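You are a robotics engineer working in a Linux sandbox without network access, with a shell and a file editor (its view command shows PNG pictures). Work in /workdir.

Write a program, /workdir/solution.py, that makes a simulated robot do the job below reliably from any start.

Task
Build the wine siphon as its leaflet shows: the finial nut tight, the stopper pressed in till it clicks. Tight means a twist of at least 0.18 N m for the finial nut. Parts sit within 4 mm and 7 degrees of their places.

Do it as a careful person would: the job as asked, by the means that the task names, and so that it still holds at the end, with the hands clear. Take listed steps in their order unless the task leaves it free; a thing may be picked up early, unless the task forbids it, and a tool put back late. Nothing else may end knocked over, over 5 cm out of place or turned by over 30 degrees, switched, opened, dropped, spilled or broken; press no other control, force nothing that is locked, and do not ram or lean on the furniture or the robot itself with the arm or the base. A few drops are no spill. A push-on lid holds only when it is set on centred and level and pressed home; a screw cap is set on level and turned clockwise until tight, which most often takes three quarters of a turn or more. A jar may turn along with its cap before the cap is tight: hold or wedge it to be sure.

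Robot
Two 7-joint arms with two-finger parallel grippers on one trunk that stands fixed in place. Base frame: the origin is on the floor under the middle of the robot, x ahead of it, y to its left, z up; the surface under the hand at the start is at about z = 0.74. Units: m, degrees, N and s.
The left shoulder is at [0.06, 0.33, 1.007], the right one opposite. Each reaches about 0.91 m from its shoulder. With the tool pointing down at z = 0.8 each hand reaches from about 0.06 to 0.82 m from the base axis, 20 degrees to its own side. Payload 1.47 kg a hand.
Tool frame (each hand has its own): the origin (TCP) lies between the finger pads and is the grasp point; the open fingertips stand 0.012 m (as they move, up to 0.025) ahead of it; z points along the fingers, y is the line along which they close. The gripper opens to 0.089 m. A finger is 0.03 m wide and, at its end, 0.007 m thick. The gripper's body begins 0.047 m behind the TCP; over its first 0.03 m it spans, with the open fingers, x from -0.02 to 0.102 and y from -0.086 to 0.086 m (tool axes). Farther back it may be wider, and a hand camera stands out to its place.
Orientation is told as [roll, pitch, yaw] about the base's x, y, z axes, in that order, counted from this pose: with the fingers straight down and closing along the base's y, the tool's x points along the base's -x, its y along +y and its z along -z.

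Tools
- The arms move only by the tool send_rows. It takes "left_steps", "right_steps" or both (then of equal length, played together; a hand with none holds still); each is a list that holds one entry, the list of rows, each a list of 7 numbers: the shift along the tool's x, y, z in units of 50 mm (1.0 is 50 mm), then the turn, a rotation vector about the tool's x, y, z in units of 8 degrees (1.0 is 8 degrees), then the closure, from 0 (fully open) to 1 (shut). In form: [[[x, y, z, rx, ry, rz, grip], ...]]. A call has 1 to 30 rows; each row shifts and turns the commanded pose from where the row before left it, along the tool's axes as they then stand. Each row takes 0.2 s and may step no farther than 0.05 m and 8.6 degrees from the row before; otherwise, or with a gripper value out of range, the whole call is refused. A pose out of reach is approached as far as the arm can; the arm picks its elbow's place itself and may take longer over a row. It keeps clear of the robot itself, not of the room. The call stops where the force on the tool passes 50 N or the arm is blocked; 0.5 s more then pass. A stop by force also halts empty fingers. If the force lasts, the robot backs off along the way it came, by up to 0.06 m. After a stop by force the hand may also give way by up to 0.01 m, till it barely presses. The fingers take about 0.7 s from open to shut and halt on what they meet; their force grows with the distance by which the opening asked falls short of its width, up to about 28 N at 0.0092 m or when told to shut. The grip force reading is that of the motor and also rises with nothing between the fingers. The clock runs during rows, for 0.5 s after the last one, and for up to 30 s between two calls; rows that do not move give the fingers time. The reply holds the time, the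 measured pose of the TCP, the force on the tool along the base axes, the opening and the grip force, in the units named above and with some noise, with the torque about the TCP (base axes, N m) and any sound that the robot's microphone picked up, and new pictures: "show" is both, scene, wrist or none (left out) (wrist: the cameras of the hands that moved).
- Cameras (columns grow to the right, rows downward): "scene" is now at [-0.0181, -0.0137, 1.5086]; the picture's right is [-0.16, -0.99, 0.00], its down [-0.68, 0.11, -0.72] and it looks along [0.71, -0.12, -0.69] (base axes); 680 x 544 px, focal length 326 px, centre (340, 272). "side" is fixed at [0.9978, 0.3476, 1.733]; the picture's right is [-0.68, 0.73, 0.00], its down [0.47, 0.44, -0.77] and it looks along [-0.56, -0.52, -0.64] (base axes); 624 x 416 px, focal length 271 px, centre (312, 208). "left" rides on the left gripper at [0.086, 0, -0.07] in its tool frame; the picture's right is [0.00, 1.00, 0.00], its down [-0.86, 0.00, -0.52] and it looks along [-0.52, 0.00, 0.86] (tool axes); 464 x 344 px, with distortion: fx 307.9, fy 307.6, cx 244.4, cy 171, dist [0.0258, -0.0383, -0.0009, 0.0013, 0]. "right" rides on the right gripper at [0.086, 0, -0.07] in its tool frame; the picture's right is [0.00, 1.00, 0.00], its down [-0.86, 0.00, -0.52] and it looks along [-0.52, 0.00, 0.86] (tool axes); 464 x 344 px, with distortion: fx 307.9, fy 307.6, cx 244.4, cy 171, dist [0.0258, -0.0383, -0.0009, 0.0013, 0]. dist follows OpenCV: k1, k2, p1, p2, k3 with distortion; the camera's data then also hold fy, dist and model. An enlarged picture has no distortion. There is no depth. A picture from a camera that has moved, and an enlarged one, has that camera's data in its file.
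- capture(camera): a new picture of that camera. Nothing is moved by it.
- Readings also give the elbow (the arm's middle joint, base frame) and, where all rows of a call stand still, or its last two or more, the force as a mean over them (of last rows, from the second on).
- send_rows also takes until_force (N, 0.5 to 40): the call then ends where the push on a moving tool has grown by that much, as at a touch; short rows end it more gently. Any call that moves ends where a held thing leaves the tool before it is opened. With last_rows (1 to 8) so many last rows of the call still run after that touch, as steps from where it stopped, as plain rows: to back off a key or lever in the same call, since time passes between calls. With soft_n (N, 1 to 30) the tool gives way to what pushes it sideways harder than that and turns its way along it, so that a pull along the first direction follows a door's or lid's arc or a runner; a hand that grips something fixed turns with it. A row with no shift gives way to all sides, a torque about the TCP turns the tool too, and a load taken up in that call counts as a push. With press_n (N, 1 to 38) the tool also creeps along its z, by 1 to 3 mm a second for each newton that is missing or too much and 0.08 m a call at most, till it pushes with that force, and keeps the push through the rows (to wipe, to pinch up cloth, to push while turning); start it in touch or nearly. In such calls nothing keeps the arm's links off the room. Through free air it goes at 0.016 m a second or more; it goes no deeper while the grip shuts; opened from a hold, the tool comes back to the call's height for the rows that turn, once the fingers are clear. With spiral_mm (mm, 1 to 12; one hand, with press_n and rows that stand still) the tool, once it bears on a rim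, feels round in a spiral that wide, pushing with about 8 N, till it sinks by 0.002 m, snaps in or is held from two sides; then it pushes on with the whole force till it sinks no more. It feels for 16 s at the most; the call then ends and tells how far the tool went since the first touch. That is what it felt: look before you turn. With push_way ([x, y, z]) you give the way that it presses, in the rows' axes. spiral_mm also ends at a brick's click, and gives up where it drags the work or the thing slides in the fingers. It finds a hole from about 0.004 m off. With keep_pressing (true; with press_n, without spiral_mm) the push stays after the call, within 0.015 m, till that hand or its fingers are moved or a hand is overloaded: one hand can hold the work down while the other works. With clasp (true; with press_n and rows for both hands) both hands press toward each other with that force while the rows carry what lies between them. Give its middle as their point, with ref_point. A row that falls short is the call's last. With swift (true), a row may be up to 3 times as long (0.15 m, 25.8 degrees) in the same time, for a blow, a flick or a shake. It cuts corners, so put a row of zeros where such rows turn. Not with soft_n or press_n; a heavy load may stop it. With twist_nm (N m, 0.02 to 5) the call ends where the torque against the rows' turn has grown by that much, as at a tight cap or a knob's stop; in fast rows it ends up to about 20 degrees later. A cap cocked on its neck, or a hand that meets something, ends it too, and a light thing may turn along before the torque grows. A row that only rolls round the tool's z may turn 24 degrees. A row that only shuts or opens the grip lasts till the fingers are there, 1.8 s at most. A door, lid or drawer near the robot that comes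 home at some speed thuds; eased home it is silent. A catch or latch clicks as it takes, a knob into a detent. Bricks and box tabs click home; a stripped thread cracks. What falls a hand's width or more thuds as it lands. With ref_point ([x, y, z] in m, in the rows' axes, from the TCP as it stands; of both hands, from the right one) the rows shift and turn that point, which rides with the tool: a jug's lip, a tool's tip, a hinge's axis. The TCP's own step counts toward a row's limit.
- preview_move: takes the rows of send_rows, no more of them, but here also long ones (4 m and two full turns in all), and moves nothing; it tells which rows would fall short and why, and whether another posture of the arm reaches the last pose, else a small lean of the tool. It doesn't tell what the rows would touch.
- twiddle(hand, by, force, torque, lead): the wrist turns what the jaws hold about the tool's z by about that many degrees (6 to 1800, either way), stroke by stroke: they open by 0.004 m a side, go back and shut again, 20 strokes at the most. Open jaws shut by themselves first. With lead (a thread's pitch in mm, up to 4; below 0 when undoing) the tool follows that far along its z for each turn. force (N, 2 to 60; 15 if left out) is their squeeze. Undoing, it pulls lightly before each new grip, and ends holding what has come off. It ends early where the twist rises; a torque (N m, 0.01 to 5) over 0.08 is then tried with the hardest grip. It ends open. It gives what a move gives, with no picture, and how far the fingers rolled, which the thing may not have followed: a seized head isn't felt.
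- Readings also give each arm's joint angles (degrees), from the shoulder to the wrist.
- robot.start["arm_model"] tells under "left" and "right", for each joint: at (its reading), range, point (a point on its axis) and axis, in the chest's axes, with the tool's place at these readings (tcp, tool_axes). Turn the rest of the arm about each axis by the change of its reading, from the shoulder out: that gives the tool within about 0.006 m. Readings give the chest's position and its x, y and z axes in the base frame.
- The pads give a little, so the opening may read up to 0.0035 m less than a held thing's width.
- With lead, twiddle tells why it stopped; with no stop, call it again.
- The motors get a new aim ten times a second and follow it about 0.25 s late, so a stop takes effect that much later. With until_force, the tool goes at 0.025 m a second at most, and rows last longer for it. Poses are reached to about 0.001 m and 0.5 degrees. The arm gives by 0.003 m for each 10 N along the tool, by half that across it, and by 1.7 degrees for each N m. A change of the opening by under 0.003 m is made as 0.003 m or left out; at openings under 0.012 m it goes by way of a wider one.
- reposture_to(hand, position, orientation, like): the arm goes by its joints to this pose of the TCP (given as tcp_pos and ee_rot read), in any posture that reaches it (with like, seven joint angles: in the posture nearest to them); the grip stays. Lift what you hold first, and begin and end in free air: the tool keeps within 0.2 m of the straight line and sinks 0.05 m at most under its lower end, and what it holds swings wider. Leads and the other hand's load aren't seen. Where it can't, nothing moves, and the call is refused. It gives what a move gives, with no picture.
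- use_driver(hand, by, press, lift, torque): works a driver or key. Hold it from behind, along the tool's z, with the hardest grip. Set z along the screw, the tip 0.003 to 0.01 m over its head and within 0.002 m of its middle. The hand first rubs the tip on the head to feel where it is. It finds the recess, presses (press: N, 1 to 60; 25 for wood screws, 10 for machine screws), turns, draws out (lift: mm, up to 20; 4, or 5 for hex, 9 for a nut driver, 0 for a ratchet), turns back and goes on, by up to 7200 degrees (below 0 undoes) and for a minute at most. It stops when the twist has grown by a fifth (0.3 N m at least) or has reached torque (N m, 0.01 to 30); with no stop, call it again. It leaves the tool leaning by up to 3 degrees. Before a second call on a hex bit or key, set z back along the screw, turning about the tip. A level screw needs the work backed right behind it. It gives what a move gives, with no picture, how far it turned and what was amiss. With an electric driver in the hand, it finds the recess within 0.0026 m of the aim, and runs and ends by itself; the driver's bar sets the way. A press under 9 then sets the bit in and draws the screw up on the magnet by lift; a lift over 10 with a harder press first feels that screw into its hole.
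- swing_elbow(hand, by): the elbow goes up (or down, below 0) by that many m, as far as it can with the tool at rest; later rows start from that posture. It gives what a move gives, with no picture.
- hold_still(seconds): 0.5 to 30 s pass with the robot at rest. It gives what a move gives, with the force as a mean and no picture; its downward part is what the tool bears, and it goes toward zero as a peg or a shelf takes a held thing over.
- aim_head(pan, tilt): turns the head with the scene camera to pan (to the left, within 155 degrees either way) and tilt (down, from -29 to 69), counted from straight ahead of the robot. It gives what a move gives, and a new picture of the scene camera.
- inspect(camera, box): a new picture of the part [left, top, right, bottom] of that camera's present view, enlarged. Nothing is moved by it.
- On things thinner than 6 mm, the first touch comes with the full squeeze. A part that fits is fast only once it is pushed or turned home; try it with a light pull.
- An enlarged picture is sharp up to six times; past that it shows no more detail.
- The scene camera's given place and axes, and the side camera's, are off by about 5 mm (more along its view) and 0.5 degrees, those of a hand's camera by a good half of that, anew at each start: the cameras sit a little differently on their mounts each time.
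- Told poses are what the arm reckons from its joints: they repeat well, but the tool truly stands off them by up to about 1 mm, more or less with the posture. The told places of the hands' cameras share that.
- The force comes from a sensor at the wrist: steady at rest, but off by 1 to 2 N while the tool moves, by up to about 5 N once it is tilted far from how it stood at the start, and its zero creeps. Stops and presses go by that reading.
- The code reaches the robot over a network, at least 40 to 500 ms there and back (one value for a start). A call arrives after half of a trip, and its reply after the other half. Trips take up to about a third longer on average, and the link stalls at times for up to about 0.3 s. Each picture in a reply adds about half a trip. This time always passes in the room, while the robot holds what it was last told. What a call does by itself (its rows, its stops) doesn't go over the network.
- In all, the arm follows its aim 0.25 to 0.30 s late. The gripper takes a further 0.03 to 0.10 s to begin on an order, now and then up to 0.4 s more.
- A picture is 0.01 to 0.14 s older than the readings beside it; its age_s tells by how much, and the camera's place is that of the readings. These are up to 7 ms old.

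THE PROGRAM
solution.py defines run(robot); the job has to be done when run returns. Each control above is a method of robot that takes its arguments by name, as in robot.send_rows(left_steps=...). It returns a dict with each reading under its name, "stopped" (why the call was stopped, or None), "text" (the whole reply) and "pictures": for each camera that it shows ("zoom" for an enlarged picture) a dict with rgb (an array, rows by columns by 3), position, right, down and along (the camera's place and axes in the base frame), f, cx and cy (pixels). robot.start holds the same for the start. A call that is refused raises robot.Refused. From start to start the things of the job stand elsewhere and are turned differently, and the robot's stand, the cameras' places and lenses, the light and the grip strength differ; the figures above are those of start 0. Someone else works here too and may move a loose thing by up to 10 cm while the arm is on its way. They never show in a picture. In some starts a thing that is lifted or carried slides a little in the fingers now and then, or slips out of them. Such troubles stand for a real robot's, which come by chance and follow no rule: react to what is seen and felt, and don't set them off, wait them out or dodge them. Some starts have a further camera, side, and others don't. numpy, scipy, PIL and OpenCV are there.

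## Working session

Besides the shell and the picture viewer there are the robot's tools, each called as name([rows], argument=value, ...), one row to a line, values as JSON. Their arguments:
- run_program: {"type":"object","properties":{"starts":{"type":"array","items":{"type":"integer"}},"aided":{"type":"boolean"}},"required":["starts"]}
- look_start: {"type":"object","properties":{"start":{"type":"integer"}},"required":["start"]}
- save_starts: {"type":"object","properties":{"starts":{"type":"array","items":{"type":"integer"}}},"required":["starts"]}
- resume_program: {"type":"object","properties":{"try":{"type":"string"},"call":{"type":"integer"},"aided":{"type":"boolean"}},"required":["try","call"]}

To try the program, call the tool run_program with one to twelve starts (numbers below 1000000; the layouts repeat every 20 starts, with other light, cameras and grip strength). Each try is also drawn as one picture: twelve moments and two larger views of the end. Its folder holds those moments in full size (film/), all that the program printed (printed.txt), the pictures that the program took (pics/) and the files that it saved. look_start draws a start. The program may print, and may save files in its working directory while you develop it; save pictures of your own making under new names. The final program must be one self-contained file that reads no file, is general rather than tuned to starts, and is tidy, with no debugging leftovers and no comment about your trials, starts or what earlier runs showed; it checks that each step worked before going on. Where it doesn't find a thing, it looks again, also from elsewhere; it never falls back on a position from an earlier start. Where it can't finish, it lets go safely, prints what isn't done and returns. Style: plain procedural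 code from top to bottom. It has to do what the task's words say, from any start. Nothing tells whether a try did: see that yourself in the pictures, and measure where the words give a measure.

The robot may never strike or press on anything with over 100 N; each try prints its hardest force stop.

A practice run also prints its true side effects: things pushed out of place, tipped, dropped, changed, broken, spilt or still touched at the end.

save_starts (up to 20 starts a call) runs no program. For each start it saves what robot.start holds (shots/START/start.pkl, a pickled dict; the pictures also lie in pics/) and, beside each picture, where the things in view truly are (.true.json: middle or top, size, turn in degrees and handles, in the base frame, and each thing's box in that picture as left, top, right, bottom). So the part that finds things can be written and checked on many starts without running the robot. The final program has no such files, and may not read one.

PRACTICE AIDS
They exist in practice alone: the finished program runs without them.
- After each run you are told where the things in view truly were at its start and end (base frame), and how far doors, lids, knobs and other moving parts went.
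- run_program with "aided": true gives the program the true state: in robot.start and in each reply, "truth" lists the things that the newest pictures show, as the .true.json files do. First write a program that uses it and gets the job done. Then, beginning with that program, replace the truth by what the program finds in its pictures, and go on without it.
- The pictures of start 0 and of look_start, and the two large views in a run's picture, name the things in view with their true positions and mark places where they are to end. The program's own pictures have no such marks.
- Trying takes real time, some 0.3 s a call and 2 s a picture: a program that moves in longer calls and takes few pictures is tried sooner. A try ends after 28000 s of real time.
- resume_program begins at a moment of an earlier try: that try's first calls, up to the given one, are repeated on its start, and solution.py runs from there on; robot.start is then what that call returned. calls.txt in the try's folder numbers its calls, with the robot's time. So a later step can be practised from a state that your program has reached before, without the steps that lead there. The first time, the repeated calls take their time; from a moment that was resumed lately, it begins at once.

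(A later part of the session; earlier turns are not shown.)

```bash
cd /workdir; ls; ls dev runs; cat dev/lib1.py; cat solution.py | head -80
```

```text
dev
pics
runs
shots
solution.py
start0
dev:
cal004.pkl
lib0.py
lib1.py
m_foot.py
m_foot2.py
m_parts.py
meas.py
mont.py
rect.py

runs:
002_start0
003_start0
004_start2
005_start2
006_start2
007_start2
008_start2
009_start2
import numpy as np, cv2, math, pickle
from scipy.spatial.transform import Rotation as Rot
from PIL import Image
R0 = np.diag([-1.0, 1.0, -1.0])
S = {}
CAM_P=np.array([0.086,0,-0.07])
CAM_A=math.degrees(math.atan2(0.5179,0.8555))
def rot_of(rpy): return Rot.from_euler('xyz', rpy, degrees=True).as_matrix() @ R0
def Rz(a): return Rot.from_euler('z',a,degrees=True).as_matrix()
def Ry(a): return Rot.from_euler('y',a,degrees=True).as_matrix()
def tool(yaw,pitch=0):
    """pitch>0: fingers lean along heading yaw (camera side down)"""
    return Rz(yaw)@Ry(-pitch)@R0
def pose(h):
    r = S['r']; return np.array(r[h+'_tcp_pos']), rot_of(r[h+'_ee_rot'])
def init(robot):
    S['r']=robot.start; S['robot']=robot; S['yp']={'left':(0,0),'right':(0,0)}; S['g']={'left':0,'right':0}
def go(h,p,yaw,pitch=0,g=None,step=0.045,still=0,**kw):
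    robot=S['robot']; p0,Ra=pose(h); p=np.array(p,float); y0,t0=S['yp'][h]
    if g is not None: S['g'][h]=g
    g=S['g'][h]
    n=max(1,math.ceil(np.linalg.norm(p-p0)/step),math.ceil(math.hypot(yaw-y0,pitch-t0)/7.5))
    rows=[]; pc,Rc=p0,Ra
    for i in range(1,n+1):
        pn=p0+(p-p0)*i/n; Rn=tool(y0+(yaw-y0)*i/n,t0+(pitch-t0)*i/n)
        rv=np.degrees(Rot.from_matrix(Rc.T@Rn).as_rotvec())
        if np.linalg.norm(rv)>8.5: rv*=8.5/np.linalg.norm(rv); Rn=Rc@Rot.from_rotvec(np.radians(rv)).as_matrix()
        rows.append([*(Rc.T@(pn-pc)/0.05).tolist(),*(rv/8).tolist(),g]); pc,Rc=pn,Rn
    rows+=[[0,0,0,0,0,0,g]]*still
    for i in range(0,len(rows),30):
        S['r']=robot.send_rows(**{h+'_steps':[rows[i:i+30]]},**kw)
    S['yp'][h]=(yaw,pitch)
    q,R=pose(h); e=np.degrees(Rot.from_matrix(R.T@tool(yaw,pitch)).magnitude())
    if np.linalg.norm(q-p)>0.002 or S['r']['stopped'] or e>1: print('SHORT',h,p,q,round(e,1),S['r']['stopped'],S['r'][h+'_joint angles'])
    return S['r']
def save(pic,name,h=None):
    Image.fromarray(pic['rgb']).save(name+'.png')
    pic=dict(pic)
    if h: pic['tool']=pose(h); pic['joints']=S['r'][h+'_joint angles']; pic['hand']=h
    pickle.dump(pic,open(name+'.pkl','wb'))
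def proj(pic,P):
    d=np.atleast_2d(P)-pic['position']
    z=d@pic['along']; return np.stack([pic['cx']+pic['f']*(d@pic['right'])/z, pic['cy']+pic.get('fy',pic['f'])*(d@pic['down'])/z],-1)
def look(h,target,dist,tilt,yaw=0,up=0):
    R=tool(yaw,tilt-CAM_A)
    a=math.radians(CAM_A+up)
    along=R@np.array([-math.sin(a),0,math.cos(a)])
    cam=np.array(target)-along*dist
    return go(h,cam-R@CAM_P,yaw,tilt-CAM_A,still=2)
def zoom(h,target,size,name):
    robot=S['robot']
    p,R=pose(h); a=math.radians(CAM_A)
    pic=dict(position=p+R@CAM_P,along=R@np.array([-math.sin(a),0,math.cos(a)]),right=R@np.array([0,1.,0]),down=R@np.array([-math.cos(a),0,-math.sin(a)]),f=307.9,cx=244.4,cy=171.)
    u,v=proj(pic,target)[0]; w=size/np.linalg.norm(np.array(target)-pic['position'])*307.9/2
    w=max(w,29); hh=w; ww=w
    box=[int(max(0,u-ww)),int(max(0,v-hh)),int(min(464,u+ww)),int(min(344,v+hh))]
    r=robot.inspect(camera=h,box=box); save(r['pictures']['zoom'],name,h); print(name,box,r['text'][:10],r['pictures']['zoom']['rgb'].shape,S['r'][h+'_joint angles'])
    return r
def truth(name,r=None):
    for t in (r or S['robot'].start)['truth']:
        if t['name']==name: return t
def st(tag,h):
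    r=S['r']; std=set(S['robot'].start)|{'left_mean force','right_mean force','stops so far',"left joints allow a turn about the tool's z of","right joints allow a turn about the tool's z of",'truth'}
    print(tag,r[h+'_tcp_pos'],r[h+'_ee_rot'],'F',r[h+'_wrist_force'],'T',r[h+'_torque'],'gap',r[h+'_finger_gap'],(r['stopped'] or '')[:90],{k:r[k] for k in r if k not in std and not k.startswith('stopped')})
def grip(h,gap):
    g=float(np.clip(1-gap/0.0888,0,1)); S['g'][h]=g; S['r']=S['robot'].send_rows(**{h+'_steps':[[[0,0,0,0,0,0,g]]*2]})
def tr(names):
    r=S['robot'].capture(camera='scene')
    for t in r['truth']:
        if any(n in t['name'] for n in names): print('   TRUE',t['name'],t['centre'],t['yaw'],t['tilt'],t['foot_top_z'],{k:v for k,v in t.items() if k not in('name','centre','size','yaw','tilt','foot_top_z')})
def shot(h,name):
    r=S['robot'].inspect(camera=h,box=[60,70,428,344]); save(r['pictures']['zoom'],name,h)
def pick(h,p,yaw,gap,pitch=0,high=0.95,name=None):
    q,_=pose(h); go(h,[q[0],q[1],max(q[2],high)],*S['yp'][h]); grip(h,gap)
    go(h,[p[0],p[1],high],yaw,pitch); go(h,[p[0],p[1],p[2]+0.03],yaw,pitch); go(h,p,yaw,pitch,step=0.004,until_force=6); st('down',h)
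    grip(h,0); st('shut',h); go(h,[p[0],p[1],p[2]+0.02],yaw,pitch,step=0.01); go(h,[p[0],p[1],high],yaw,pitch,still=3); st('lift',h)
    if name: shot(h,name+'_held')
def put(h,p,yaw,gap,pitch=0,high=0.95,above=0.02,f=4,name=None,release=True):
    go(h,[p[0],p[1],high],yaw,pitch); go(h,[p[0],p[1],p[2]+above],yaw,pitch,still=2); st('hover',h)
    if name: shot(h,name+'_hover')
    go(h,[p[0],p[1],p[2]-0.004],yaw,pitch,step=0.002,until_force=f); print('want',np.round(p,4)); st('put',h)
    q,_=pose(h)
    if q[2]>p[2]+0.002:
        S['r']=S['robot'].send_rows(**{h+'_steps':[[[0,0,0,0,0,0,1]]*5]},press_n=8,spiral_mm=4); st('spiral',h); print(S['r']['text'].split('\n')[-2:])
    if release:
        q,_=pose(h); grip(h,gap); st('open',h); go(h,[q[0],q[1],high],yaw,pitch)
import numpy as np, cv2, math, pickle
from scipy.spatial.transform import Rotation as Rot
from PIL import Image
R0 = np.diag([-1.0, 1.0, -1.0])
S = {}
CAM_P=np.array([0.086,0,-0.07])
CAM_A=math.degrees(math.atan2(0.5179,0.8555))
def rot_of(rpy): return Rot.from_euler('xyz', rpy, degrees=True).as_matrix() @ R0
def Rz(a): return Rot.from_euler('z',a,degrees=True).as_matrix()
def Ry(a): return Rot.from_euler('y',a,degrees=True).as_matrix()
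def tool(yaw,pitch=0):
    """pitch>0: fingers lean along heading yaw (camera side down)"""
    return Rz(yaw)@Ry(-pitch)@R0
def pose(h):
    r = S['r']; return np.array(r[h+'_tcp_pos']), rot_of(r[h+'_ee_rot'])
def init(robot):
    S['r']=robot.start; S['robot']=robot; S['yp']={'left':(0,0),'right':(0,0)}; S['g']={'left':0,'right':0}
def go(h,p,yaw,pitch=0,g=None,step=0.045,still=0,**kw):
    robot=S['robot']; p0,Ra=pose(h); p=np.array(p,float); y0,t0=S['yp'][h]
    if g is not None: S['g'][h]=g
    g=S['g'][h]
    n=max(1,math.ceil(np.linalg.norm(p-p0)/step),math.ceil(math.hypot(yaw-y0,pitch-t0)/7.5))
    rows=[]; pc,Rc=p0,Ra
    for i in range(1,n+1):
        pn=p0+(p-p0)*i/n; Rn=tool(y0+(yaw-y0)*i/n,t0+(pitch-t0)*i/n)
        rv=np.degrees(Rot.from_matrix(Rc.T@Rn).as_rotvec())
        if np.linalg.norm(rv)>8.5: rv*=8.5/np.linalg.norm(rv); Rn=Rc@Rot.from_rotvec(np.radians(rv)).as_matrix()
        rows.append([*(Rc.T@(pn-pc)/0.05).tolist(),*(rv/8).tolist(),g]); pc,Rc=pn,Rn
    rows+=[[0,0,0,0,0,0,g]]*still
    for i in range(0,len(rows),30):
        S['r']=robot.send_rows(**{h+'_steps':[rows[i:i+30]]},**kw)
    S['yp'][h]=(yaw,pitch)
    q,R=pose(h); e=np.degrees(Rot.from_matrix(R.T@tool(yaw,pitch)).magnitude())
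    if np.linalg.norm(q-p)>0.002 or S['r']['stopped'] or e>1: print('SHORT',h,p,q,round(e,1),S['r']['stopped'],S['r'][h+'_joint angles'])
    return S['r']
def save(pic,name,h=None):
    Image.fromarray(pic['rgb']).save(name+'.png')
    pic=dict(pic)
    if h: pic['tool']=pose(h); pic['joints']=S['r'][h+'_joint angles']; pic['hand']=h
    pickle.dump(pic,open(name+'.pkl','wb'))
def proj(pic,P):
    d=np.atleast_2d(P)-pic['position']
    z=d@pic['along']; return np.stack([pic['cx']+pic['f']*(d@pic['right'])/z, pic['cy']+pic.get('fy',pic['f'])*(d@pic['down'])/z],-1)
def look(h,target,dist,tilt,yaw=0,up=0):
    R=tool(yaw,tilt-CAM_A)
    a=math.radians(CAM_A+up)
    along=R@np.array([-math.sin(a),0,math.cos(a)])
    cam=np.array(target)-along*dist
    return go(h,cam-R@CAM_P,yaw,tilt-CAM_A,still=2)
def zoom(h,target,size,name):
    robot=S['robot']
    p,R=pose(h); a=math.radians(CAM_A)
    pic=dict(position=p+R@CAM_P,along=R@np.array([-math.sin(a),0,math.cos(a)]),right=R@np.array([0,1.,0]),down=R@np.array([-math.cos(a),0,-math.sin(a)]),f=307.9,cx=244.4,cy=171.)
    u,v=proj(pic,target)[0]; w=size/np.linalg.norm(np.array(target)-pic['position'])*307.9/2
    w=max(w,29); hh=w; ww=w
    box=[int(max(0,u-ww)),int(max(0,v-hh)),int(min(464,u+ww)),int(min(344,v+hh))]
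    r=robot.inspect(camera=h,box=box); save(r['pictures']['zoom'],name,h); print(name,box,r['text'][:10],r['pictures']['zoom']['rgb'].shape,S['r'][h+'_joint angles'])
    return r
def truth(name,r=None):
    for t in (r or S['robot'].start)['truth']:
        if t['name']==name: return t
def st(tag,h):
    r=S['r']; std=set(S['robot'].start)|{'left_mean force','right_mean force','stops so far',"left joints allow a turn about the tool's z of","right joints allow a turn about the tool's z of",'truth'}
    print(tag,r[h+'_tcp_pos'],r[h+'_ee_rot'],'F',r[h+'_wrist_force'],'T',r[h+'_torque'],'gap',r[h+'_finger_gap'],(r['stopped'] or '')[:90],{k:r[k] for k in r if k not in std and not k.startswith('stopped')})
def grip(h,gap):
    g=float(np.clip(1-gap/0.0888,0,1)); S['g'][h]=g; S['r']=S['robot'].send_rows(**{h+'_steps':[[[0,0,0,0,0,0,g]]*2]})
def tr(names):
    r=S['robot'].capture(camera='scene')
    for t in r['truth']:
        if any(n in t['name'] for n in names): print('   TRUE',t['name'],t['centre'],t['yaw'],t['tilt'],t['foot_top_z'],{k:v for k,v in t.items() if k not in('name','centre','size','yaw','tilt','foot_top_z')})
def shot(h,name):
    r=S['robot'].inspect(camera=h,box=[60,70,428,344]); save(r['pictures']['zoom'],name,h)
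def pick(h,p,yaw,gap,pitch=0,high=0.95,name=None):
    q,_=pose(h); go(h,[q[0],q[1],max(q[2],high)],*S['yp'][h]); grip(h,gap)
    go(h,[p[0],p[1],high],yaw,pitch); go(h,[p[0],p[1],p[2]+0.03],yaw,pitch); go(h,p,yaw,pitch,step=0.004,until_force=6); st('down',h)
    grip(h,0); st('shut',h); go(h,[p[0],p[1],p[2]+0.02],yaw,pitch,step=0.01); go(h,[p[0],p[1],high],yaw,pitch,still=3); st('lift',h)
    if name: shot(h,name+'_held')
def put(h,p,yaw,gap,pitch=0,high=0.95,above=0.02,f=4,name=None,release=True):
    go(h,[p[0],p[1],high],yaw,pitch); go(h,[p[0],p[1],p[2]+above],yaw,pitch,still=2); st('hover',h)
    if name: shot(h,name+'_hover')
```

```bash
cd /workdir; cat dev/meas.py; cat dev/m_parts.py; ls runs/009_start2 runs/009_start2/pics | head -100
```

```text
"""dev tool: multi-view edge fit with free geometry parameters"""
import numpy as np, cv2, pickle, glob, math
from scipy.spatial.transform import Rotation as Rot
from scipy.ndimage import map_coordinates
def ngon(n,ph=0):
    a=np.radians(ph)+np.arange(n)*2*np.pi/n; return np.stack([np.cos(a),np.sin(a)],1)
ROUND=ngon(40)
def rect(a,b): return np.array([[a,b],[-a,b],[-a,-b],[a,-b]],float)
SQ=rect(1,1)
def solid(outline,profile,at=(0,0)):
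    pr=np.array(profile,float); n=len(outline)
    V=np.concatenate([pr[:,None,:1]*outline[None]+np.array(at),np.repeat(pr[:,None,1:],n,1)],2)/1000
    return loft(V,np.allclose(pr[0],pr[-1]) and pr[0,0]>0)
def loft(V,closed):
    W=np.roll(V,-1,1)
    N=np.cross(W[1:]-V[:-1],V[1:]-W[:-1]); N/=np.linalg.norm(N,axis=2,keepdims=True)+1e-18
    E=[np.stack([V[:-1],V[1:],N,np.roll(N,1,1)],2).reshape(-1,4,3), np.stack([V[1:-1],W[1:-1],N[:-1],N[1:]],2).reshape(-1,4,3)]
    if closed: E.append(np.stack([V[0],W[0],N[-1],N[0]],1))
    T=np.concatenate([np.stack([V[:-1],W[:-1],W[1:]],2).reshape(-1,3,3),np.stack([V[:-1],W[1:],V[1:]],2).reshape(-1,3,3)])
    return np.concatenate(E),T
def join(*s): return np.concatenate([e for e,_ in s]),np.concatenate([t for _,t in s])
def hidden(P,T,eye):
    A,B,C=(T[:,k]-eye for k in range(3)); n=np.cross(B-A,C-A); d=(n*A).sum(1); f=d<-1e-14
    A,B,C,n,d=A[f],B[f],C[f],n[f],d[f]; D=P-eye
    ins=(D@np.cross(A,B).T<=0)&(D@np.cross(B,C).T<=0)&(D@np.cross(C,A).T<=0)
    return (ins&(d[None]>(D@n.T)*0.994)).any(1)
def samples(shape,eye,spacing):
    E,T=shape; mid=(E[:,0]+E[:,1])/2; v=eye-mid
    f1=(v*E[:,2]).sum(1)>0; f2=(v*E[:,3]).sum(1)>0
    sharp=(E[:,2]*E[:,3]).sum(1)<0.8
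    idx=np.flatnonzero((f1!=f2)|(sharp&f1&f2))
    L=np.linalg.norm(E[idx,1]-E[idx,0],axis=1); c=np.concatenate([[0],np.cumsum(L)])
    s=np.arange(spacing/2,c[-1],spacing); k=np.searchsorted(c,s)-1; t=(s-c[k])/L[k]; e=idx[k]
    P=E[e,0]+t[:,None]*(E[e,1]-E[e,0]); ok=~hidden(P,T,eye)
    return e[ok],t[ok]
def load(f):
    v=pickle.load(open(f,'rb')); v['name']=f
    v['img']=cv2.GaussianBlur(np.sqrt(v['rgb'].astype(np.float32)+8)*16,(0,0),0.8)
    v['Rc']=np.stack([v['right'],v['down'],v['along']],1); u,_,w=np.linalg.svd(v['Rc']); v['Rc']=u@w
    return v
def cam(v,q,h=None):
    h=h or v['hand']
    R=v['Rc']@Rot.from_rotvec(np.radians([q[h+k] for k in('ra','rb','rc')])).as_matrix()
    C=v['position']+v['Rc']@np.array([q[h+k] for k in 'xyz'])/1000
    return C,R
def project(v,q,P):
    C,R=cam(v,q); X=(P-C)@R
    return X[:,:2]/X[:,2:]*v['f']*(1+q['f']/100)+[v['cx']+q['pp'],v['cy']+q['pp']]
def find(v,uv,n,reach):
    s=np.arange(-reach-2,reach+2.01,0.5); t=np.stack([-n[:,1],n[:,0]],1)
    prof=0
    for o in(-2,0,2):
        X=(uv[:,None]+s[None,:,None]*n[:,None]+o*t[:,None]).astype(np.float32)
        prof=prof+cv2.remap(v['img'],X[...,0],X[...,1],cv2.INTER_LINEAR,borderMode=cv2.BORDER_REPLICATE)/3
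    g=np.linalg.norm(prof[:,3:]-prof[:,:-3],axis=2)/1.5; sm=(s[3:]+s[:-3])/2
    pk=(g[:,1:-1]>=g[:,:-2])&(g[:,1:-1]>g[:,2:])
    sc=np.where(pk,np.sqrt(g[:,1:-1])*np.exp(-0.5*(sm[1:-1]/(reach*0.7))**2),0); k=sc.argmax(1)+1; r=np.arange(len(k))
    a,b,c=g[r,k-1],g[r,k],g[r,k+1]; d=sm[k]+0.25*(a-c)/np.minimum(a-2*b+c,-1e-6)
    H,W=v['img'].shape[:2]
    ok=(sc.max(1)>0)&(b>3)&(uv[:,0]>4)&(uv[:,0]<W-5)&(uv[:,1]>4)&(uv[:,1]<H-5)
    return d,ok,b
def fit(views,model,q,free,reaches=(12,8,5,3,2,2),spacing=0.002,verbose=True):
    """model(q,v)->(shape,R,p); free: name->prior sigma"""
    names=list(free); q0=dict(q); q=dict(q)
    for reach in reaches:
        M=[]
        for v in views:
            sh,R,p=model(q,v); e,t=samples(sh,(cam(v,q)[0]-p)@R,spacing); E=sh[0]
            P=(E[e,0]+t[:,None]*(E[e,1]-E[e,0]))@R.T+p; D=(E[e,1]-E[e,0])@R.T; D/=np.linalg.norm(D,axis=1,keepdims=True)
            uv=project(v,q,P); tg=project(v,q,P+D*1e-4)-uv; tg/=np.linalg.norm(tg,axis=1,keepdims=True); n=np.stack([-tg[:,1],tg[:,0]],1)
            d,ok,b=find(v,uv,n,reach); M.append((e[ok],t[ok],n[ok],(uv+d[:,None]*n)[ok])); v['uv']=uv; v['ok']=ok; v['d']=d
        def res(q):
            out=[]
            for v,(e,t,n,tg) in zip(views,M):
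                sh,R,p=model(q,v); E=sh[0]; P=(E[e,0]+t[:,None]*(E[e,1]-E[e,0]))@R.T+p
                out.append(((project(v,q,P)-tg)*n).sum(1))
            return np.concatenate(out)
        r=res(q); J=np.stack([(res({**q,k:q[k]+0.01})-r)/0.01 for k in names],1); x=np.zeros(len(names))
        sig=np.array([free[k] for k in names]); dq=np.array([q[k]-q0[k] for k in names])
        for it in range(8):
            rr=r+J@x; w=1/(1+(rr/(0.25*reach))**2)/4
            H=(J*w[:,None]).T@J+np.diag(1/sig**2); x=x-np.linalg.solve(H,J.T@(w*rr)+(dq+x)/sig**2)
        for k,d in zip(names,x): q[k]+=d
    if verbose:
        sd=np.sqrt(np.diag(np.linalg.inv(H)))
        print(' '.join(f'{k}={q[k]:.2f}({s:.2f})' for k,s in zip(names,sd) if '#' not in k)); print('median res',np.median(abs(rr)))
    return q
def draw(views,out,cols=4):
    ims=[]
    for v in views:
        im=cv2.resize(v['rgb'],None,fx=1,fy=1).copy()
        for (x,y),ok,d in zip(v['uv'],v['ok'],v['d']):
            if 0<=x<im.shape[1]-1 and 0<=y<im.shape[0]-1: cv2.circle(im,(int(round(x)),int(round(y))),1,(0,255,0) if ok and abs(d)<1 else (255,0,255),-1)
        ims.append(im)
    while len(ims)%cols: ims.append(ims[0]*0)
    cv2.imwrite(out,np.vstack([np.hstack(ims[i:i+cols]) for i in range(0,len(ims),cols)])[...,::-1])
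def Rz(a): return Rot.from_euler('z',a,degrees=True).as_matrix()
CAL={h+k:0.0 for h in('left','right') for k in('x','y','z','ra','rb','rc')}; CAL.update(f=0.,pp=-0.5)
import sys; sys.path.insert(0,'/workdir/dev')
from meas import *
D='/workdir/runs/004_start2/'
cal=pickle.load(open('/workdir/dev/cal004.pkl','rb'))
allv=[]
def run(h,files,shape,G,X,Y,yaw,fixed=(),Z=0,sp=0.002,R1=np.eye(3),freeyaw=True):
    views=[load(D+f+'.pkl') for f in files]
    for k,v in enumerate(views): v['k']=k
    def model(q,v):
        e=np.array([q.get(f"{v['k']}#{a}",0) for a in 'xyz'])
        return shape(**{k:q[k] for k in G}),Rz(q['yaw'])@R1,(np.array([q['X'],q['Y'],q['Z']])+e)/1000
    q={**{k:cal[h][k] for k in CAL},**G,'X':X,'Y':Y,'Z':cal[h]['Z']+Z,'yaw':yaw}
    free=dict(X=3,Y=3,Z=1)
    if freeyaw: free['yaw']=2
    print('--',files[0])
    q=fit(views,model,q,free,reaches=(14,10,8),spacing=sp,verbose=False)
    free.update({k:2 for k in G if k not in fixed})
    for k in range(len(views)):
        for a in 'xyz': q[f'{k}#{a}']=0.; free[f'{k}#{a}']=0.3
    q=fit(views,model,q,free,reaches=(10,8,5,3,2,2),spacing=sp)
    allv.extend(views)
tube=lambda o,ro,ri,z0,z1,at=(0,0): solid(o,[(ro,z0),(ro,z1),(ri,z1),(ri,z0),(ro,z0)],at)
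def arm(ro,ri,L,ho,hi,h,bw,b0,b1,rh):
    return join(tube(SQ,ho,hi,0,h),tube(ROUND,ro,ri,0,rh,(-L,0)),solid(rect((L-ro-ho)/2,bw),[(0,b0),(1,b0),(1,b1),(0,b1)],(-(L-ro+ho)/2,0)))
run('right',[f'arm_{k}' for k in range(4)],arm,dict(ro=33,ri=26,L=90,ho=11.7,hi=5.3,h=12,bw=6,b0=0.01,b1=12,rh=12),403+55.5*math.cos(math.radians(96)),-231+55.5*math.sin(math.radians(96)),96.)
def leaf(ho,hi,h,t,x0,x1,y1,x2,y2,x3,y3,x4,y4,x5,y5,x6):
    half=[(x1,y1),(x2,y2),(x3,y3),(x4,y4),(x5,y5)]
    o=np.array([(x6,0)]+half[::-1]+[(x0,0)]+[(x,-y) for x,y in half])-[30,0]
    return join(tube(SQ,ho,hi,0,h),solid(o,[(0,0),(1,0),(1,t),(0,t)],(30,0)))
run('right',[f'leaf_{k}' for k in range(4)],leaf,dict(ho=11.7,hi=5.3,h=12,t=4,x0=11,x1=15,y1=23,x2=25,y2=20,x3=37,y3=27,x4=39,y4=13,x5=50,y5=12,x6=62),389-25*math.cos(math.radians(163)),-59-25*math.sin(math.radians(163)),163.)
run('right',[f'ring_{k}' for k in range(4)],lambda ro,ri,rs,z1,h: solid(ROUND,[(rs,0),(rs,z1),(ro,z1),(ro,h),(ri,h),(ri,0),(rs,0)]),dict(ro=30,ri=21,rs=25,z1=8,h=18),454,-498,0.,freeyaw=False)
run('right',[f'nut_{k}' for k in (0,2,3)],lambda rn,z1,z2,z3,rh,rt,h: join(solid(ROUND,[(0,0),(rn,0),(rn,z1),(0,z1)]),solid(ngon(12,0),[(0,z1),(rn,z1),(rh,z2),(rh,z3),(rt,h),(0,h)])),dict(rn=9,z1=12,z2=15,z3=26,rh=13.5,rt=2.5,h=35),508,-378-17.5,90.,Z=13,sp=0.001,R1=Rot.from_euler('y',90,degrees=True).as_matrix()@Rz(15))
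draw(allv,'/tmp/a.png'); allv.clear()
run('left',[f'dish_{k}' for k in range(3)],lambda ro,ri,t,h: solid(ROUND,[(0,0),(ro,0),(ro,h),(ri,h),(ri,t),(0,t)]),dict(ro=29,ri=26,t=2.5,h=14),354,126,0.,freeyaw=False)
run('left',[f'cup_{k}' for k in range(3)],lambda r0,ro,ri,h: solid(ROUND,[(0,0),(r0,0),(ro,h),(ri,h),(16,4),(0,4)]),dict(r0=19,ro=23,ri=20.5,h=48),424,245,0.,freeyaw=False)
run('left',['ptop_0','ptop_1','ptop_2'],lambda a,z1,b,z2,c,z3,r,z4,rt,h: join(solid(SQ,[(0,0),(a,0),(a,z1),(b,z1),(b,z2),(c,z3),(0,z3)]),solid(ROUND,[(0,z3),(r,z3),(r,z4),(rt,h),(0,h)])),dict(a=7,z1=100,b=5,z2=120,c=3,z3=124,r=2.7,z4=134,rt=2,h=135),510,129,-95.,Z=5,sp=0.001)
run('left',[f'stopper_{k}' for k in range(3)],lambda r,z1,b,h: solid(ROUND,[(0,z1),(r,z1),(r,h-b),(r-0.134*b,h-b/2),(r-b/2,h-0.134*b),(r-b,h),(0,h)]),dict(r=13,z1=9,b=3,h=25),514,176,0.,Z=5,sp=0.001,freeyaw=False)
run('left',[f'tube_{k}' for k in range(3)],lambda r,z1,ro,ri,h: solid(ROUND,[(0,30),(r,30),(r,z1),(ro,z1),(ro,h),(ri,h),(ri,h-20),(0,h-20)]),dict(r=10,z1=70,ro=15,ri=7.5,h=82),517,223,0.,Z=5,sp=0.001,freeyaw=False)
draw(allv,'/tmp/b.png'); allv.clear()
runs/009_start2:
calls.txt
cork_held.pkl
cork_held.png
cork_hover.pkl
cork_hover.png
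film
film.png
flask_held.pkl
flask_held.png
flask_hover.pkl
flask_hover.png
pics
printed.txt
solution.py
stopper_held.pkl
stopper_held.png
stopper_hover.pkl
stopper_hover.png
stopper_side.pkl
stopper_side.png
tube_held.pkl
tube_held.png
tube_hover.pkl
tube_hover.png
tube_side.pkl
tube_side.png
tube_tip.pkl
tube_tip.png

runs/009_start2/pics:
178_zoom.json
178_zoom.png
188_zoom.json
188_zoom.png
191_zoom.json
191_zoom.png
196_scene.json
196_scene.png
207_zoom.json
207_zoom.png
212_zoom.json
212_zoom.png
217_scene.json
217_scene.png
226_zoom.json
226_zoom.png
228_zoom.json
228_zoom.png
229_zoom.json
229_zoom.png
233_zoom.json
233_zoom.png
239_scene.json
239_scene.png
248_zoom.json
248_zoom.png
250_zoom.json
250_zoom.png
253_zoom.json
253_zoom.png
255_scene.json
255_scene.png
```

```bash
cd /workdir; cat dev/mont.py; R=runs/009_start2; python3 dev/mont.py /tmp/m.png 4 $R/cork_held.png $R/cork_hover.png $R/flask_held.png $R/flask_hover.png $R/tube_side.png $R/tube_tip.png $R/tube_held.png $R/tube_hover.png; tail -n +62 $R/solution.py; cat $R/printed.txt; tail -60 $R/calls.txt | cut -c1-200
```

```text
import sys
from PIL import Image
out=sys.argv[1]; cols=int(sys.argv[2]); fs=sys.argv[3:]
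rot=0; sc=1
while fs[0].startswith('-'):
    a=fs.pop(0)
    if a=='-r': rot=180
    if a.startswith('-s'): sc=float(a[2:])
ims=[Image.open(f).convert('RGB').rotate(rot) for f in fs]
if sc!=1: ims=[i.resize((int(i.width*sc),int(i.height*sc)),Image.LANCZOS) for i in ims]
w=max(i.width for i in ims); h=max(i.height for i in ims)
W=Image.new('RGB',(w*cols,h*((len(ims)+cols-1)//cols)))
for k,i in enumerate(ims): W.paste(i,((k%cols)*w,(k//cols)*h))
W.save(out)
def st(tag,h):
    r=S['r']; std=set(S['robot'].start)|{'left_mean force','right_mean force','stops so far',"left joints allow a turn about the tool's z of","right joints allow a turn about the tool's z of",'truth'}
    print(tag,r[h+'_tcp_pos'],r[h+'_ee_rot'],'F',r[h+'_wrist_force'],'T',r[h+'_torque'],'gap',r[h+'_finger_gap'],(r['stopped'] or '')[:90],{k:r[k] for k in r if k not in std and not k.startswith('stopped')})
def grip(h,gap):
    g=float(np.clip(1-gap/0.0888,0,1)); S['g'][h]=g; S['r']=S['robot'].send_rows(**{h+'_steps':[[[0,0,0,0,0,0,g]]*2]})
def tr(names):
    r=S['robot'].capture(camera='scene')
    for t in r['truth']:
        if any(n in t['name'] for n in names): print('   TRUE',t['name'],t['centre'],t['yaw'],t['tilt'],t['foot_top_z'],{k:v for k,v in t.items() if k not in('name','centre','size','yaw','tilt','foot_top_z')})
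def shot(h,name):
    r=S['robot'].inspect(camera=h,box=[60,70,428,344]); save(r['pictures']['zoom'],name,h)
def pick(h,p,yaw,gap,pitch=0,high=0.95,name=None):
    q,_=pose(h); go(h,[q[0],q[1],max(q[2],high)],*S['yp'][h]); grip(h,gap)
    go(h,[p[0],p[1],high],yaw,pitch); go(h,[p[0],p[1],p[2]+0.03],yaw,pitch); go(h,p,yaw,pitch,step=0.004,until_force=6); st('down',h)
    grip(h,0); st('shut',h); go(h,[p[0],p[1],p[2]+0.02],yaw,pitch,step=0.01); go(h,[p[0],p[1],high],yaw,pitch,still=3); st('lift',h)
    if name: shot(h,name+'_held')
def put(h,p,yaw,gap,pitch=0,high=0.95,above=0.02,f=4,name=None,release=True):
    go(h,[p[0],p[1],high],yaw,pitch); go(h,[p[0],p[1],p[2]+above],yaw,pitch,still=2); st('hover',h)
    if name: shot(h,name+'_hover')
    go(h,[p[0],p[1],p[2]-0.004],yaw,pitch,step=0.002,until_force=f); print('want',np.round(p,4)); st('put',h)
    q,_=pose(h)
    if q[2]>p[2]+0.002:
        S['r']=S['robot'].send_rows(**{h+'_steps':[[[0,0,0,0,0,0,1]]*5]},press_n=8,spiral_mm=4); st('spiral',h); print(S['r']['text'].split('\n')[-2:])
    if release:
        q,_=pose(h); grip(h,gap); st('open',h); go(h,[q[0],q[1],high],yaw,pitch)
def run(robot):
    init(robot); h='right'; S['yp'][h]=(-148.9,0); S['g'][h]=0.54; S['yp']['left']=(10,0)
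    print(robot.start['right_joint angles'])
    p,_=pose(h); go(h,p+[0,0,0.04],-148.9)
    F=np.array([0.5287,-0.0907,0])
    pick(h,[0.4554,-0.4974,0.74+0.010+0.0215],-90,0.078,name='cork',high=0.97); put(h,F+[0,0.04,0.869+0.002+0.0215],-90,0.07,name='cork',high=0.97); tr(['cork','arm'])
    go(h,[0.35,-0.3,1.0],-40)
    spot=np.array([0.42,0.08,1.0])
    look('right',spot,0.30,88,45)
    h='left'; F=np.array([0.5290,-0.0888,0])
    pick(h,[0.524,0.3035,0.903],5,0.055,name='flask',high=1.0); go(h,[0.5,0.15,1.06],5)
    put(h,F+[0,0.04,0.879-0.05+0.157],5,0.045,name='flask',above=0.06,high=1.06); tr(['cork','arm','flask','post'])
    pick(h,[0.517,0.224,0.837],5,0.05,name='tube',high=1.06)
    go(h,spot+[0,0,0.05],5,still=2); zoom('right',spot,0.13,'tube_side'); zoom('right',spot+[0,0,-0.03],0.05,'tube_tip')
    go(h,[0.5,0.05,1.09],5)
    put(h,F+[0,0.04,0.983+0.012+0.010],5,0.045,name='tube',above=0.075,high=1.09); tr(['cork','arm','flask','tube'])
    pick(h,[0.513,0.177,0.757+0.0253],5,0.04,name='stopper',high=1.08)
    go(h,spot+[0,0,0.03],5,still=2); zoom('right',spot,0.06,'stopper_side')
    go(h,[0.5,0.05,1.07],5)
    q=F+[0,0.04,0.995+0.003+0.0253]
    go(h,q+[0,0,0.035],5,still=2); shot(h,'stopper_hover')
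    go(h,q-[0,0,0.004],5,step=0.002,until_force=3); print(q); st('touch',h); tr(['flask','tube','arm','foot'])
[13.3, 10.0, 9.7, 112.4, -3.0, 58.6, -6.6]
down [0.4551, -0.4984, 0.7717] [-0.1, 0.0, -90.1] F [0.2, 0.8, -0.5] T [-0.1, 0.04, 0.01] gap 0.0781  {}
shut [0.4552, -0.4984, 0.7716] [-0.1, 0.0, -90.1] F [0.2, 0.8, -0.5] T [-0.11, 0.03, 0.0] gap 0.0599  {}
lift [0.4543, -0.497, 0.97] [0.4, 0.0, -89.6] F [0.2, 0.6, -0.6] T [-0.08, 0.02, 0.0] gap 0.0599  {}
hover [0.5282, -0.0509, 0.9126] [0.0, -0.1, -90.0] F [0.4, 0.6, -0.3] T [-0.08, 0.05, 0.01] gap 0.0599  {}
SHORT right [ 0.5287 -0.0507  0.8885] [ 0.5296 -0.0506  0.8917] 0.1 stopped in row 13 (right hand): the force on the tool changed by as much as was asked; the commanded pose now lies on the row's line, as far along as the tool got [19.7, 19.1, 12.4, 105.6, -4.9, 55.8, -55.9]
want [ 0.5287 -0.0507  0.8925]
put [0.5296, -0.0506, 0.8917] [0.1, 0.0, -90.0] F [0.4, 1.1, 0.5] T [-0.07, 0.02, 0.02] gap 0.0599 stopped in row 13 (right hand): the force on the tool changed by as much as was asked; the {}
open [0.5284, -0.0506, 0.8919] [0.1, 0.0, -90.0] F [0.1, 0.4, -0.3] T [-0.05, 0.02, 0.01] gap 0.07  {}
   TRUE ring arm [0.529, -0.084, 0.863] -91.0 1 [0.856, 0.87] {}
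   TRUE cork ring [0.53, -0.05, 0.87] 151.0 1 [0.86, 0.879] {}
down [0.5246, 0.3037, 0.9036] [0.1, -0.1, 4.8] F [0.0, 0.5, 0.0] T [-0.07, -0.01, 0.0] gap 0.0549  {}
shut [0.5246, 0.3037, 0.9036] [0.1, -0.2, 5.2] F [0.1, 0.6, 0.2] T [-0.04, 0.02, 0.0] gap 0.0305  {}
lift [0.5231, 0.3036, 1.0001] [0.1, 0.0, 5.2] F [0.3, 0.7, -1.8] T [-0.11, 0.05, -0.01] gap 0.0305  {}
hover [0.5289, -0.0483, 1.0467] [0.0, 0.2, 4.9] F [0.0, 0.6, -1.6] T [-0.1, 0.0, 0.0] gap 0.0305  {}
SHORT left [ 0.529  -0.0488  0.982 ] [ 0.5289 -0.049   0.9863] 0.6 stopped in row 3 (left hand): the force on the tool changed by as much as was asked; the commanded pose now lies on the row's line, as far along as the tool got [41.8, 25.7, -3.7, 79.6, 1.5, 74.3, -136.6]
want [ 0.529  -0.0488  0.986 ]
put [0.5289, -0.049, 0.9863] [-0.2, -0.4, 5.4] F [0.3, 0.7, -0.2] T [-0.13, -0.02, -0.01] gap 0.0305 stopped in row 3 (left hand): the force on the tool changed by as much as was asked; the c {}
open [0.5288, -0.049, 0.9864] [-0.2, -0.4, 5.4] F [-0.1, 0.6, -0.2] T [-0.09, -0.02, -0.02] gap 0.0448  {}
   TRUE square iron post [0.528, -0.14, 0.824] -91.0 1 [0.756, 0.891] {}
   TRUE ring arm [0.529, -0.084, 0.863] -91.0 1 [0.856, 0.87] {}
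   TRUE cork ring [0.529, -0.05, 0.87] 152.0 1 [0.86, 0.879] {}
   TRUE siphon flask [0.528, -0.05, 0.906] 86.0 1 [0.828, 0.983] {}
down [0.5173, 0.224, 0.8377] [-0.1, 0.0, 4.9] F [0.2, 0.8, -0.4] T [-0.12, 0.01, -0.01] gap 0.0501  {}
shut [0.5172, 0.2238, 0.8379] [-0.1, -0.1, 4.9] F [0.3, 0.3, -0.1] T [-0.11, 0.02, -0.01] gap 0.0316  {}
lift [0.5174, 0.2233, 1.0601] [0.0, 0.1, 4.9] F [0.0, 0.7, -0.7] T [-0.1, 0.0, -0.01] gap 0.0316  {}
tube_side [178, 103, 312, 237] 2.60 times (348, 464, 3) [49.5, -63.5, -0.6, 176.6, -20.0, 11.1, -158.4]
tube_tip [216, 111, 274, 169] 6.00 times (348, 464, 3) [49.5, -63.5, -0.6, 176.6, -20.0, 11.1, -158.4]
hover [0.5284, -0.0495, 1.0797] [0.1, -0.1, 5.0] F [0.2, 0.7, -0.7] T [-0.1, 0.03, 0.0] gap 0.0316  {}
SHORT left [ 0.529  -0.0488  1.001 ] [ 0.5286 -0.0494  1.0067] 0.1 stopped in row 10 (left hand): the force on the tool changed by as much as was asked; the commanded pose now lies on the row's line, as far along as the tool got [39.3, 26.1, -0.4, 75.6, 0.0, 78.3, -136.0]
want [ 0.529  -0.0488  1.005 ]
put [0.5286, -0.0494, 1.0067] [0.1, -0.1, 5.0] F [-0.2, 0.5, 0.3] T [-0.05, -0.01, -0.01] gap 0.0316 stopped in row 10 (left hand): the force on the tool changed by as much as was asked; the  {}
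open [0.5287, -0.0494, 1.0067] [0.1, -0.1, 5.0] F [0.0, 0.5, 0.1] T [-0.08, -0.01, -0.01] gap 0.0456  {}
   TRUE ring arm [0.529, -0.084, 0.863] -91.0 1 [0.856, 0.87] {}
   TRUE cork ring [0.529, -0.05, 0.87] 152.0 1 [0.86, 0.879] {}
   TRUE siphon flask [0.528, -0.05, 0.906] 86.0 1 [0.828, 0.983] {}
   TRUE ice tube [0.528, -0.05, 0.954] 85.0 1 [0.912, 0.995] {}
   TRUE tube stopper [0.513, 0.176, 0.757] 85.0 0 [0.745, 0.77] {}
SHORT left [0.513  0.177  0.7823] [0.5124 0.1774 0.803 ] 0.3 stopped in row 4 (left hand): the force on the tool changed by as much as was asked; the commanded pose now lies on the row's line, as far along as the tool got [25.9, 16.3, -7.3, 126.2, 3.2, 37.9, -159.0]
down [0.5124, 0.1774, 0.803] [0.1, 0.1, 4.7] F [-0.3, 0.5, 0.6] T [-0.12, -0.02, 0.01] gap 0.0395 stopped in row 4 (left hand): the force on the tool changed by as much as was asked; the c {}
shut [0.5124, 0.1774, 0.8031] [0.1, 0.1, 4.7] F [0.0, 0.5, 0.0] T [-0.09, -0.01, 0.0] gap 0.0  {}
lift [0.5125, 0.1782, 1.0802] [-0.4, -0.1, 5.2] F [-0.1, 0.5, 0.0] T [-0.08, -0.02, 0.0] gap 0.0  {}
stopper_side [214, 139, 276, 201] 5.61 times (348, 464, 3) [49.5, -63.5, -0.6, 176.5, -20.1, 11.0, -158.4]
[ 0.529  -0.0488  1.0233]
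touch [0.5286, -0.0489, 1.0201] [0.0, 0.1, 4.8] F [-0.2, 0.6, -0.1] T [-0.1, -0.03, -0.01] gap 0.0  {}
   TRUE ring arm [0.529, -0.084, 0.863] -91.0 1 [0.856, 0.87] {}
   TRUE siphon flask [0.528, -0.05, 0.906] 86.0 1 [0.828, 0.983] {}
   TRUE ice tube [0.528, -0.05, 0.954] 85.0 1 [0.912, 0.995] {}
   TRUE tube stopper [0.513, 0.176, 0.757] 85.0 0 [0.745, 0.77] {}
   TRUE siphon foot [0.529, -0.09, 0.768] -91.0 0 [0.74, 0.796] {}
157 454.6 s send_rows
158 455.9 s send_rows
159 456.0 s capture
160 458.2 s send_rows
161 462.1 s send_rows
162 463.5 s send_rows
163 465.0 s send_rows
164 467.3 s send_rows
165 468.3 s send_rows
166 471.4 s send_rows
167 472.9 s send_rows
168 473.9 s send_rows
169 475.6 s send_rows
170 475.7 s inspect
171 477.5 s send_rows
172 479.3 s send_rows
173 480.6 s send_rows
174 480.8 s inspect
175 487.7 s send_rows
176 489.0 s send_rows
177 490.2 s send_rows
178 491.3 s send_rows
179 491.4 s capture
180 492.4 s send_rows
181 493.6 s send_rows
182 495.7 s send_rows
183 497.5 s send_rows
184 499.8 s send_rows
185 501.3 s send_rows
186 502.4 s send_rows
187 504.6 s send_rows
188 504.8 s inspect
189 507.0 s send_rows
190 507.1 s inspect
191 507.6 s inspect
192 509.3 s send_rows
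193 511.3 s send_rows
194 513.4 s send_rows
195 513.5 s inspect
196 520.5 s send_rows
197 523.1 s send_rows
198 524.4 s send_rows
199 525.6 s send_rows
200 525.7 s capture
201 526.7 s send_rows
202 528.0 s send_rows
203 530.7 s send_rows
204 533.5 s send_rows
205 535.0 s send_rows
206 536.4 s send_rows
207 537.3 s send_rows
208 540.0 s send_rows
209 540.1 s inspect
210 542.3 s send_rows
211 542.4 s inspect
212 544.0 s send_rows
213 545.7 s send_rows
214 545.9 s inspect
215 550.8 s send_rows
216 551.0 s capture
```

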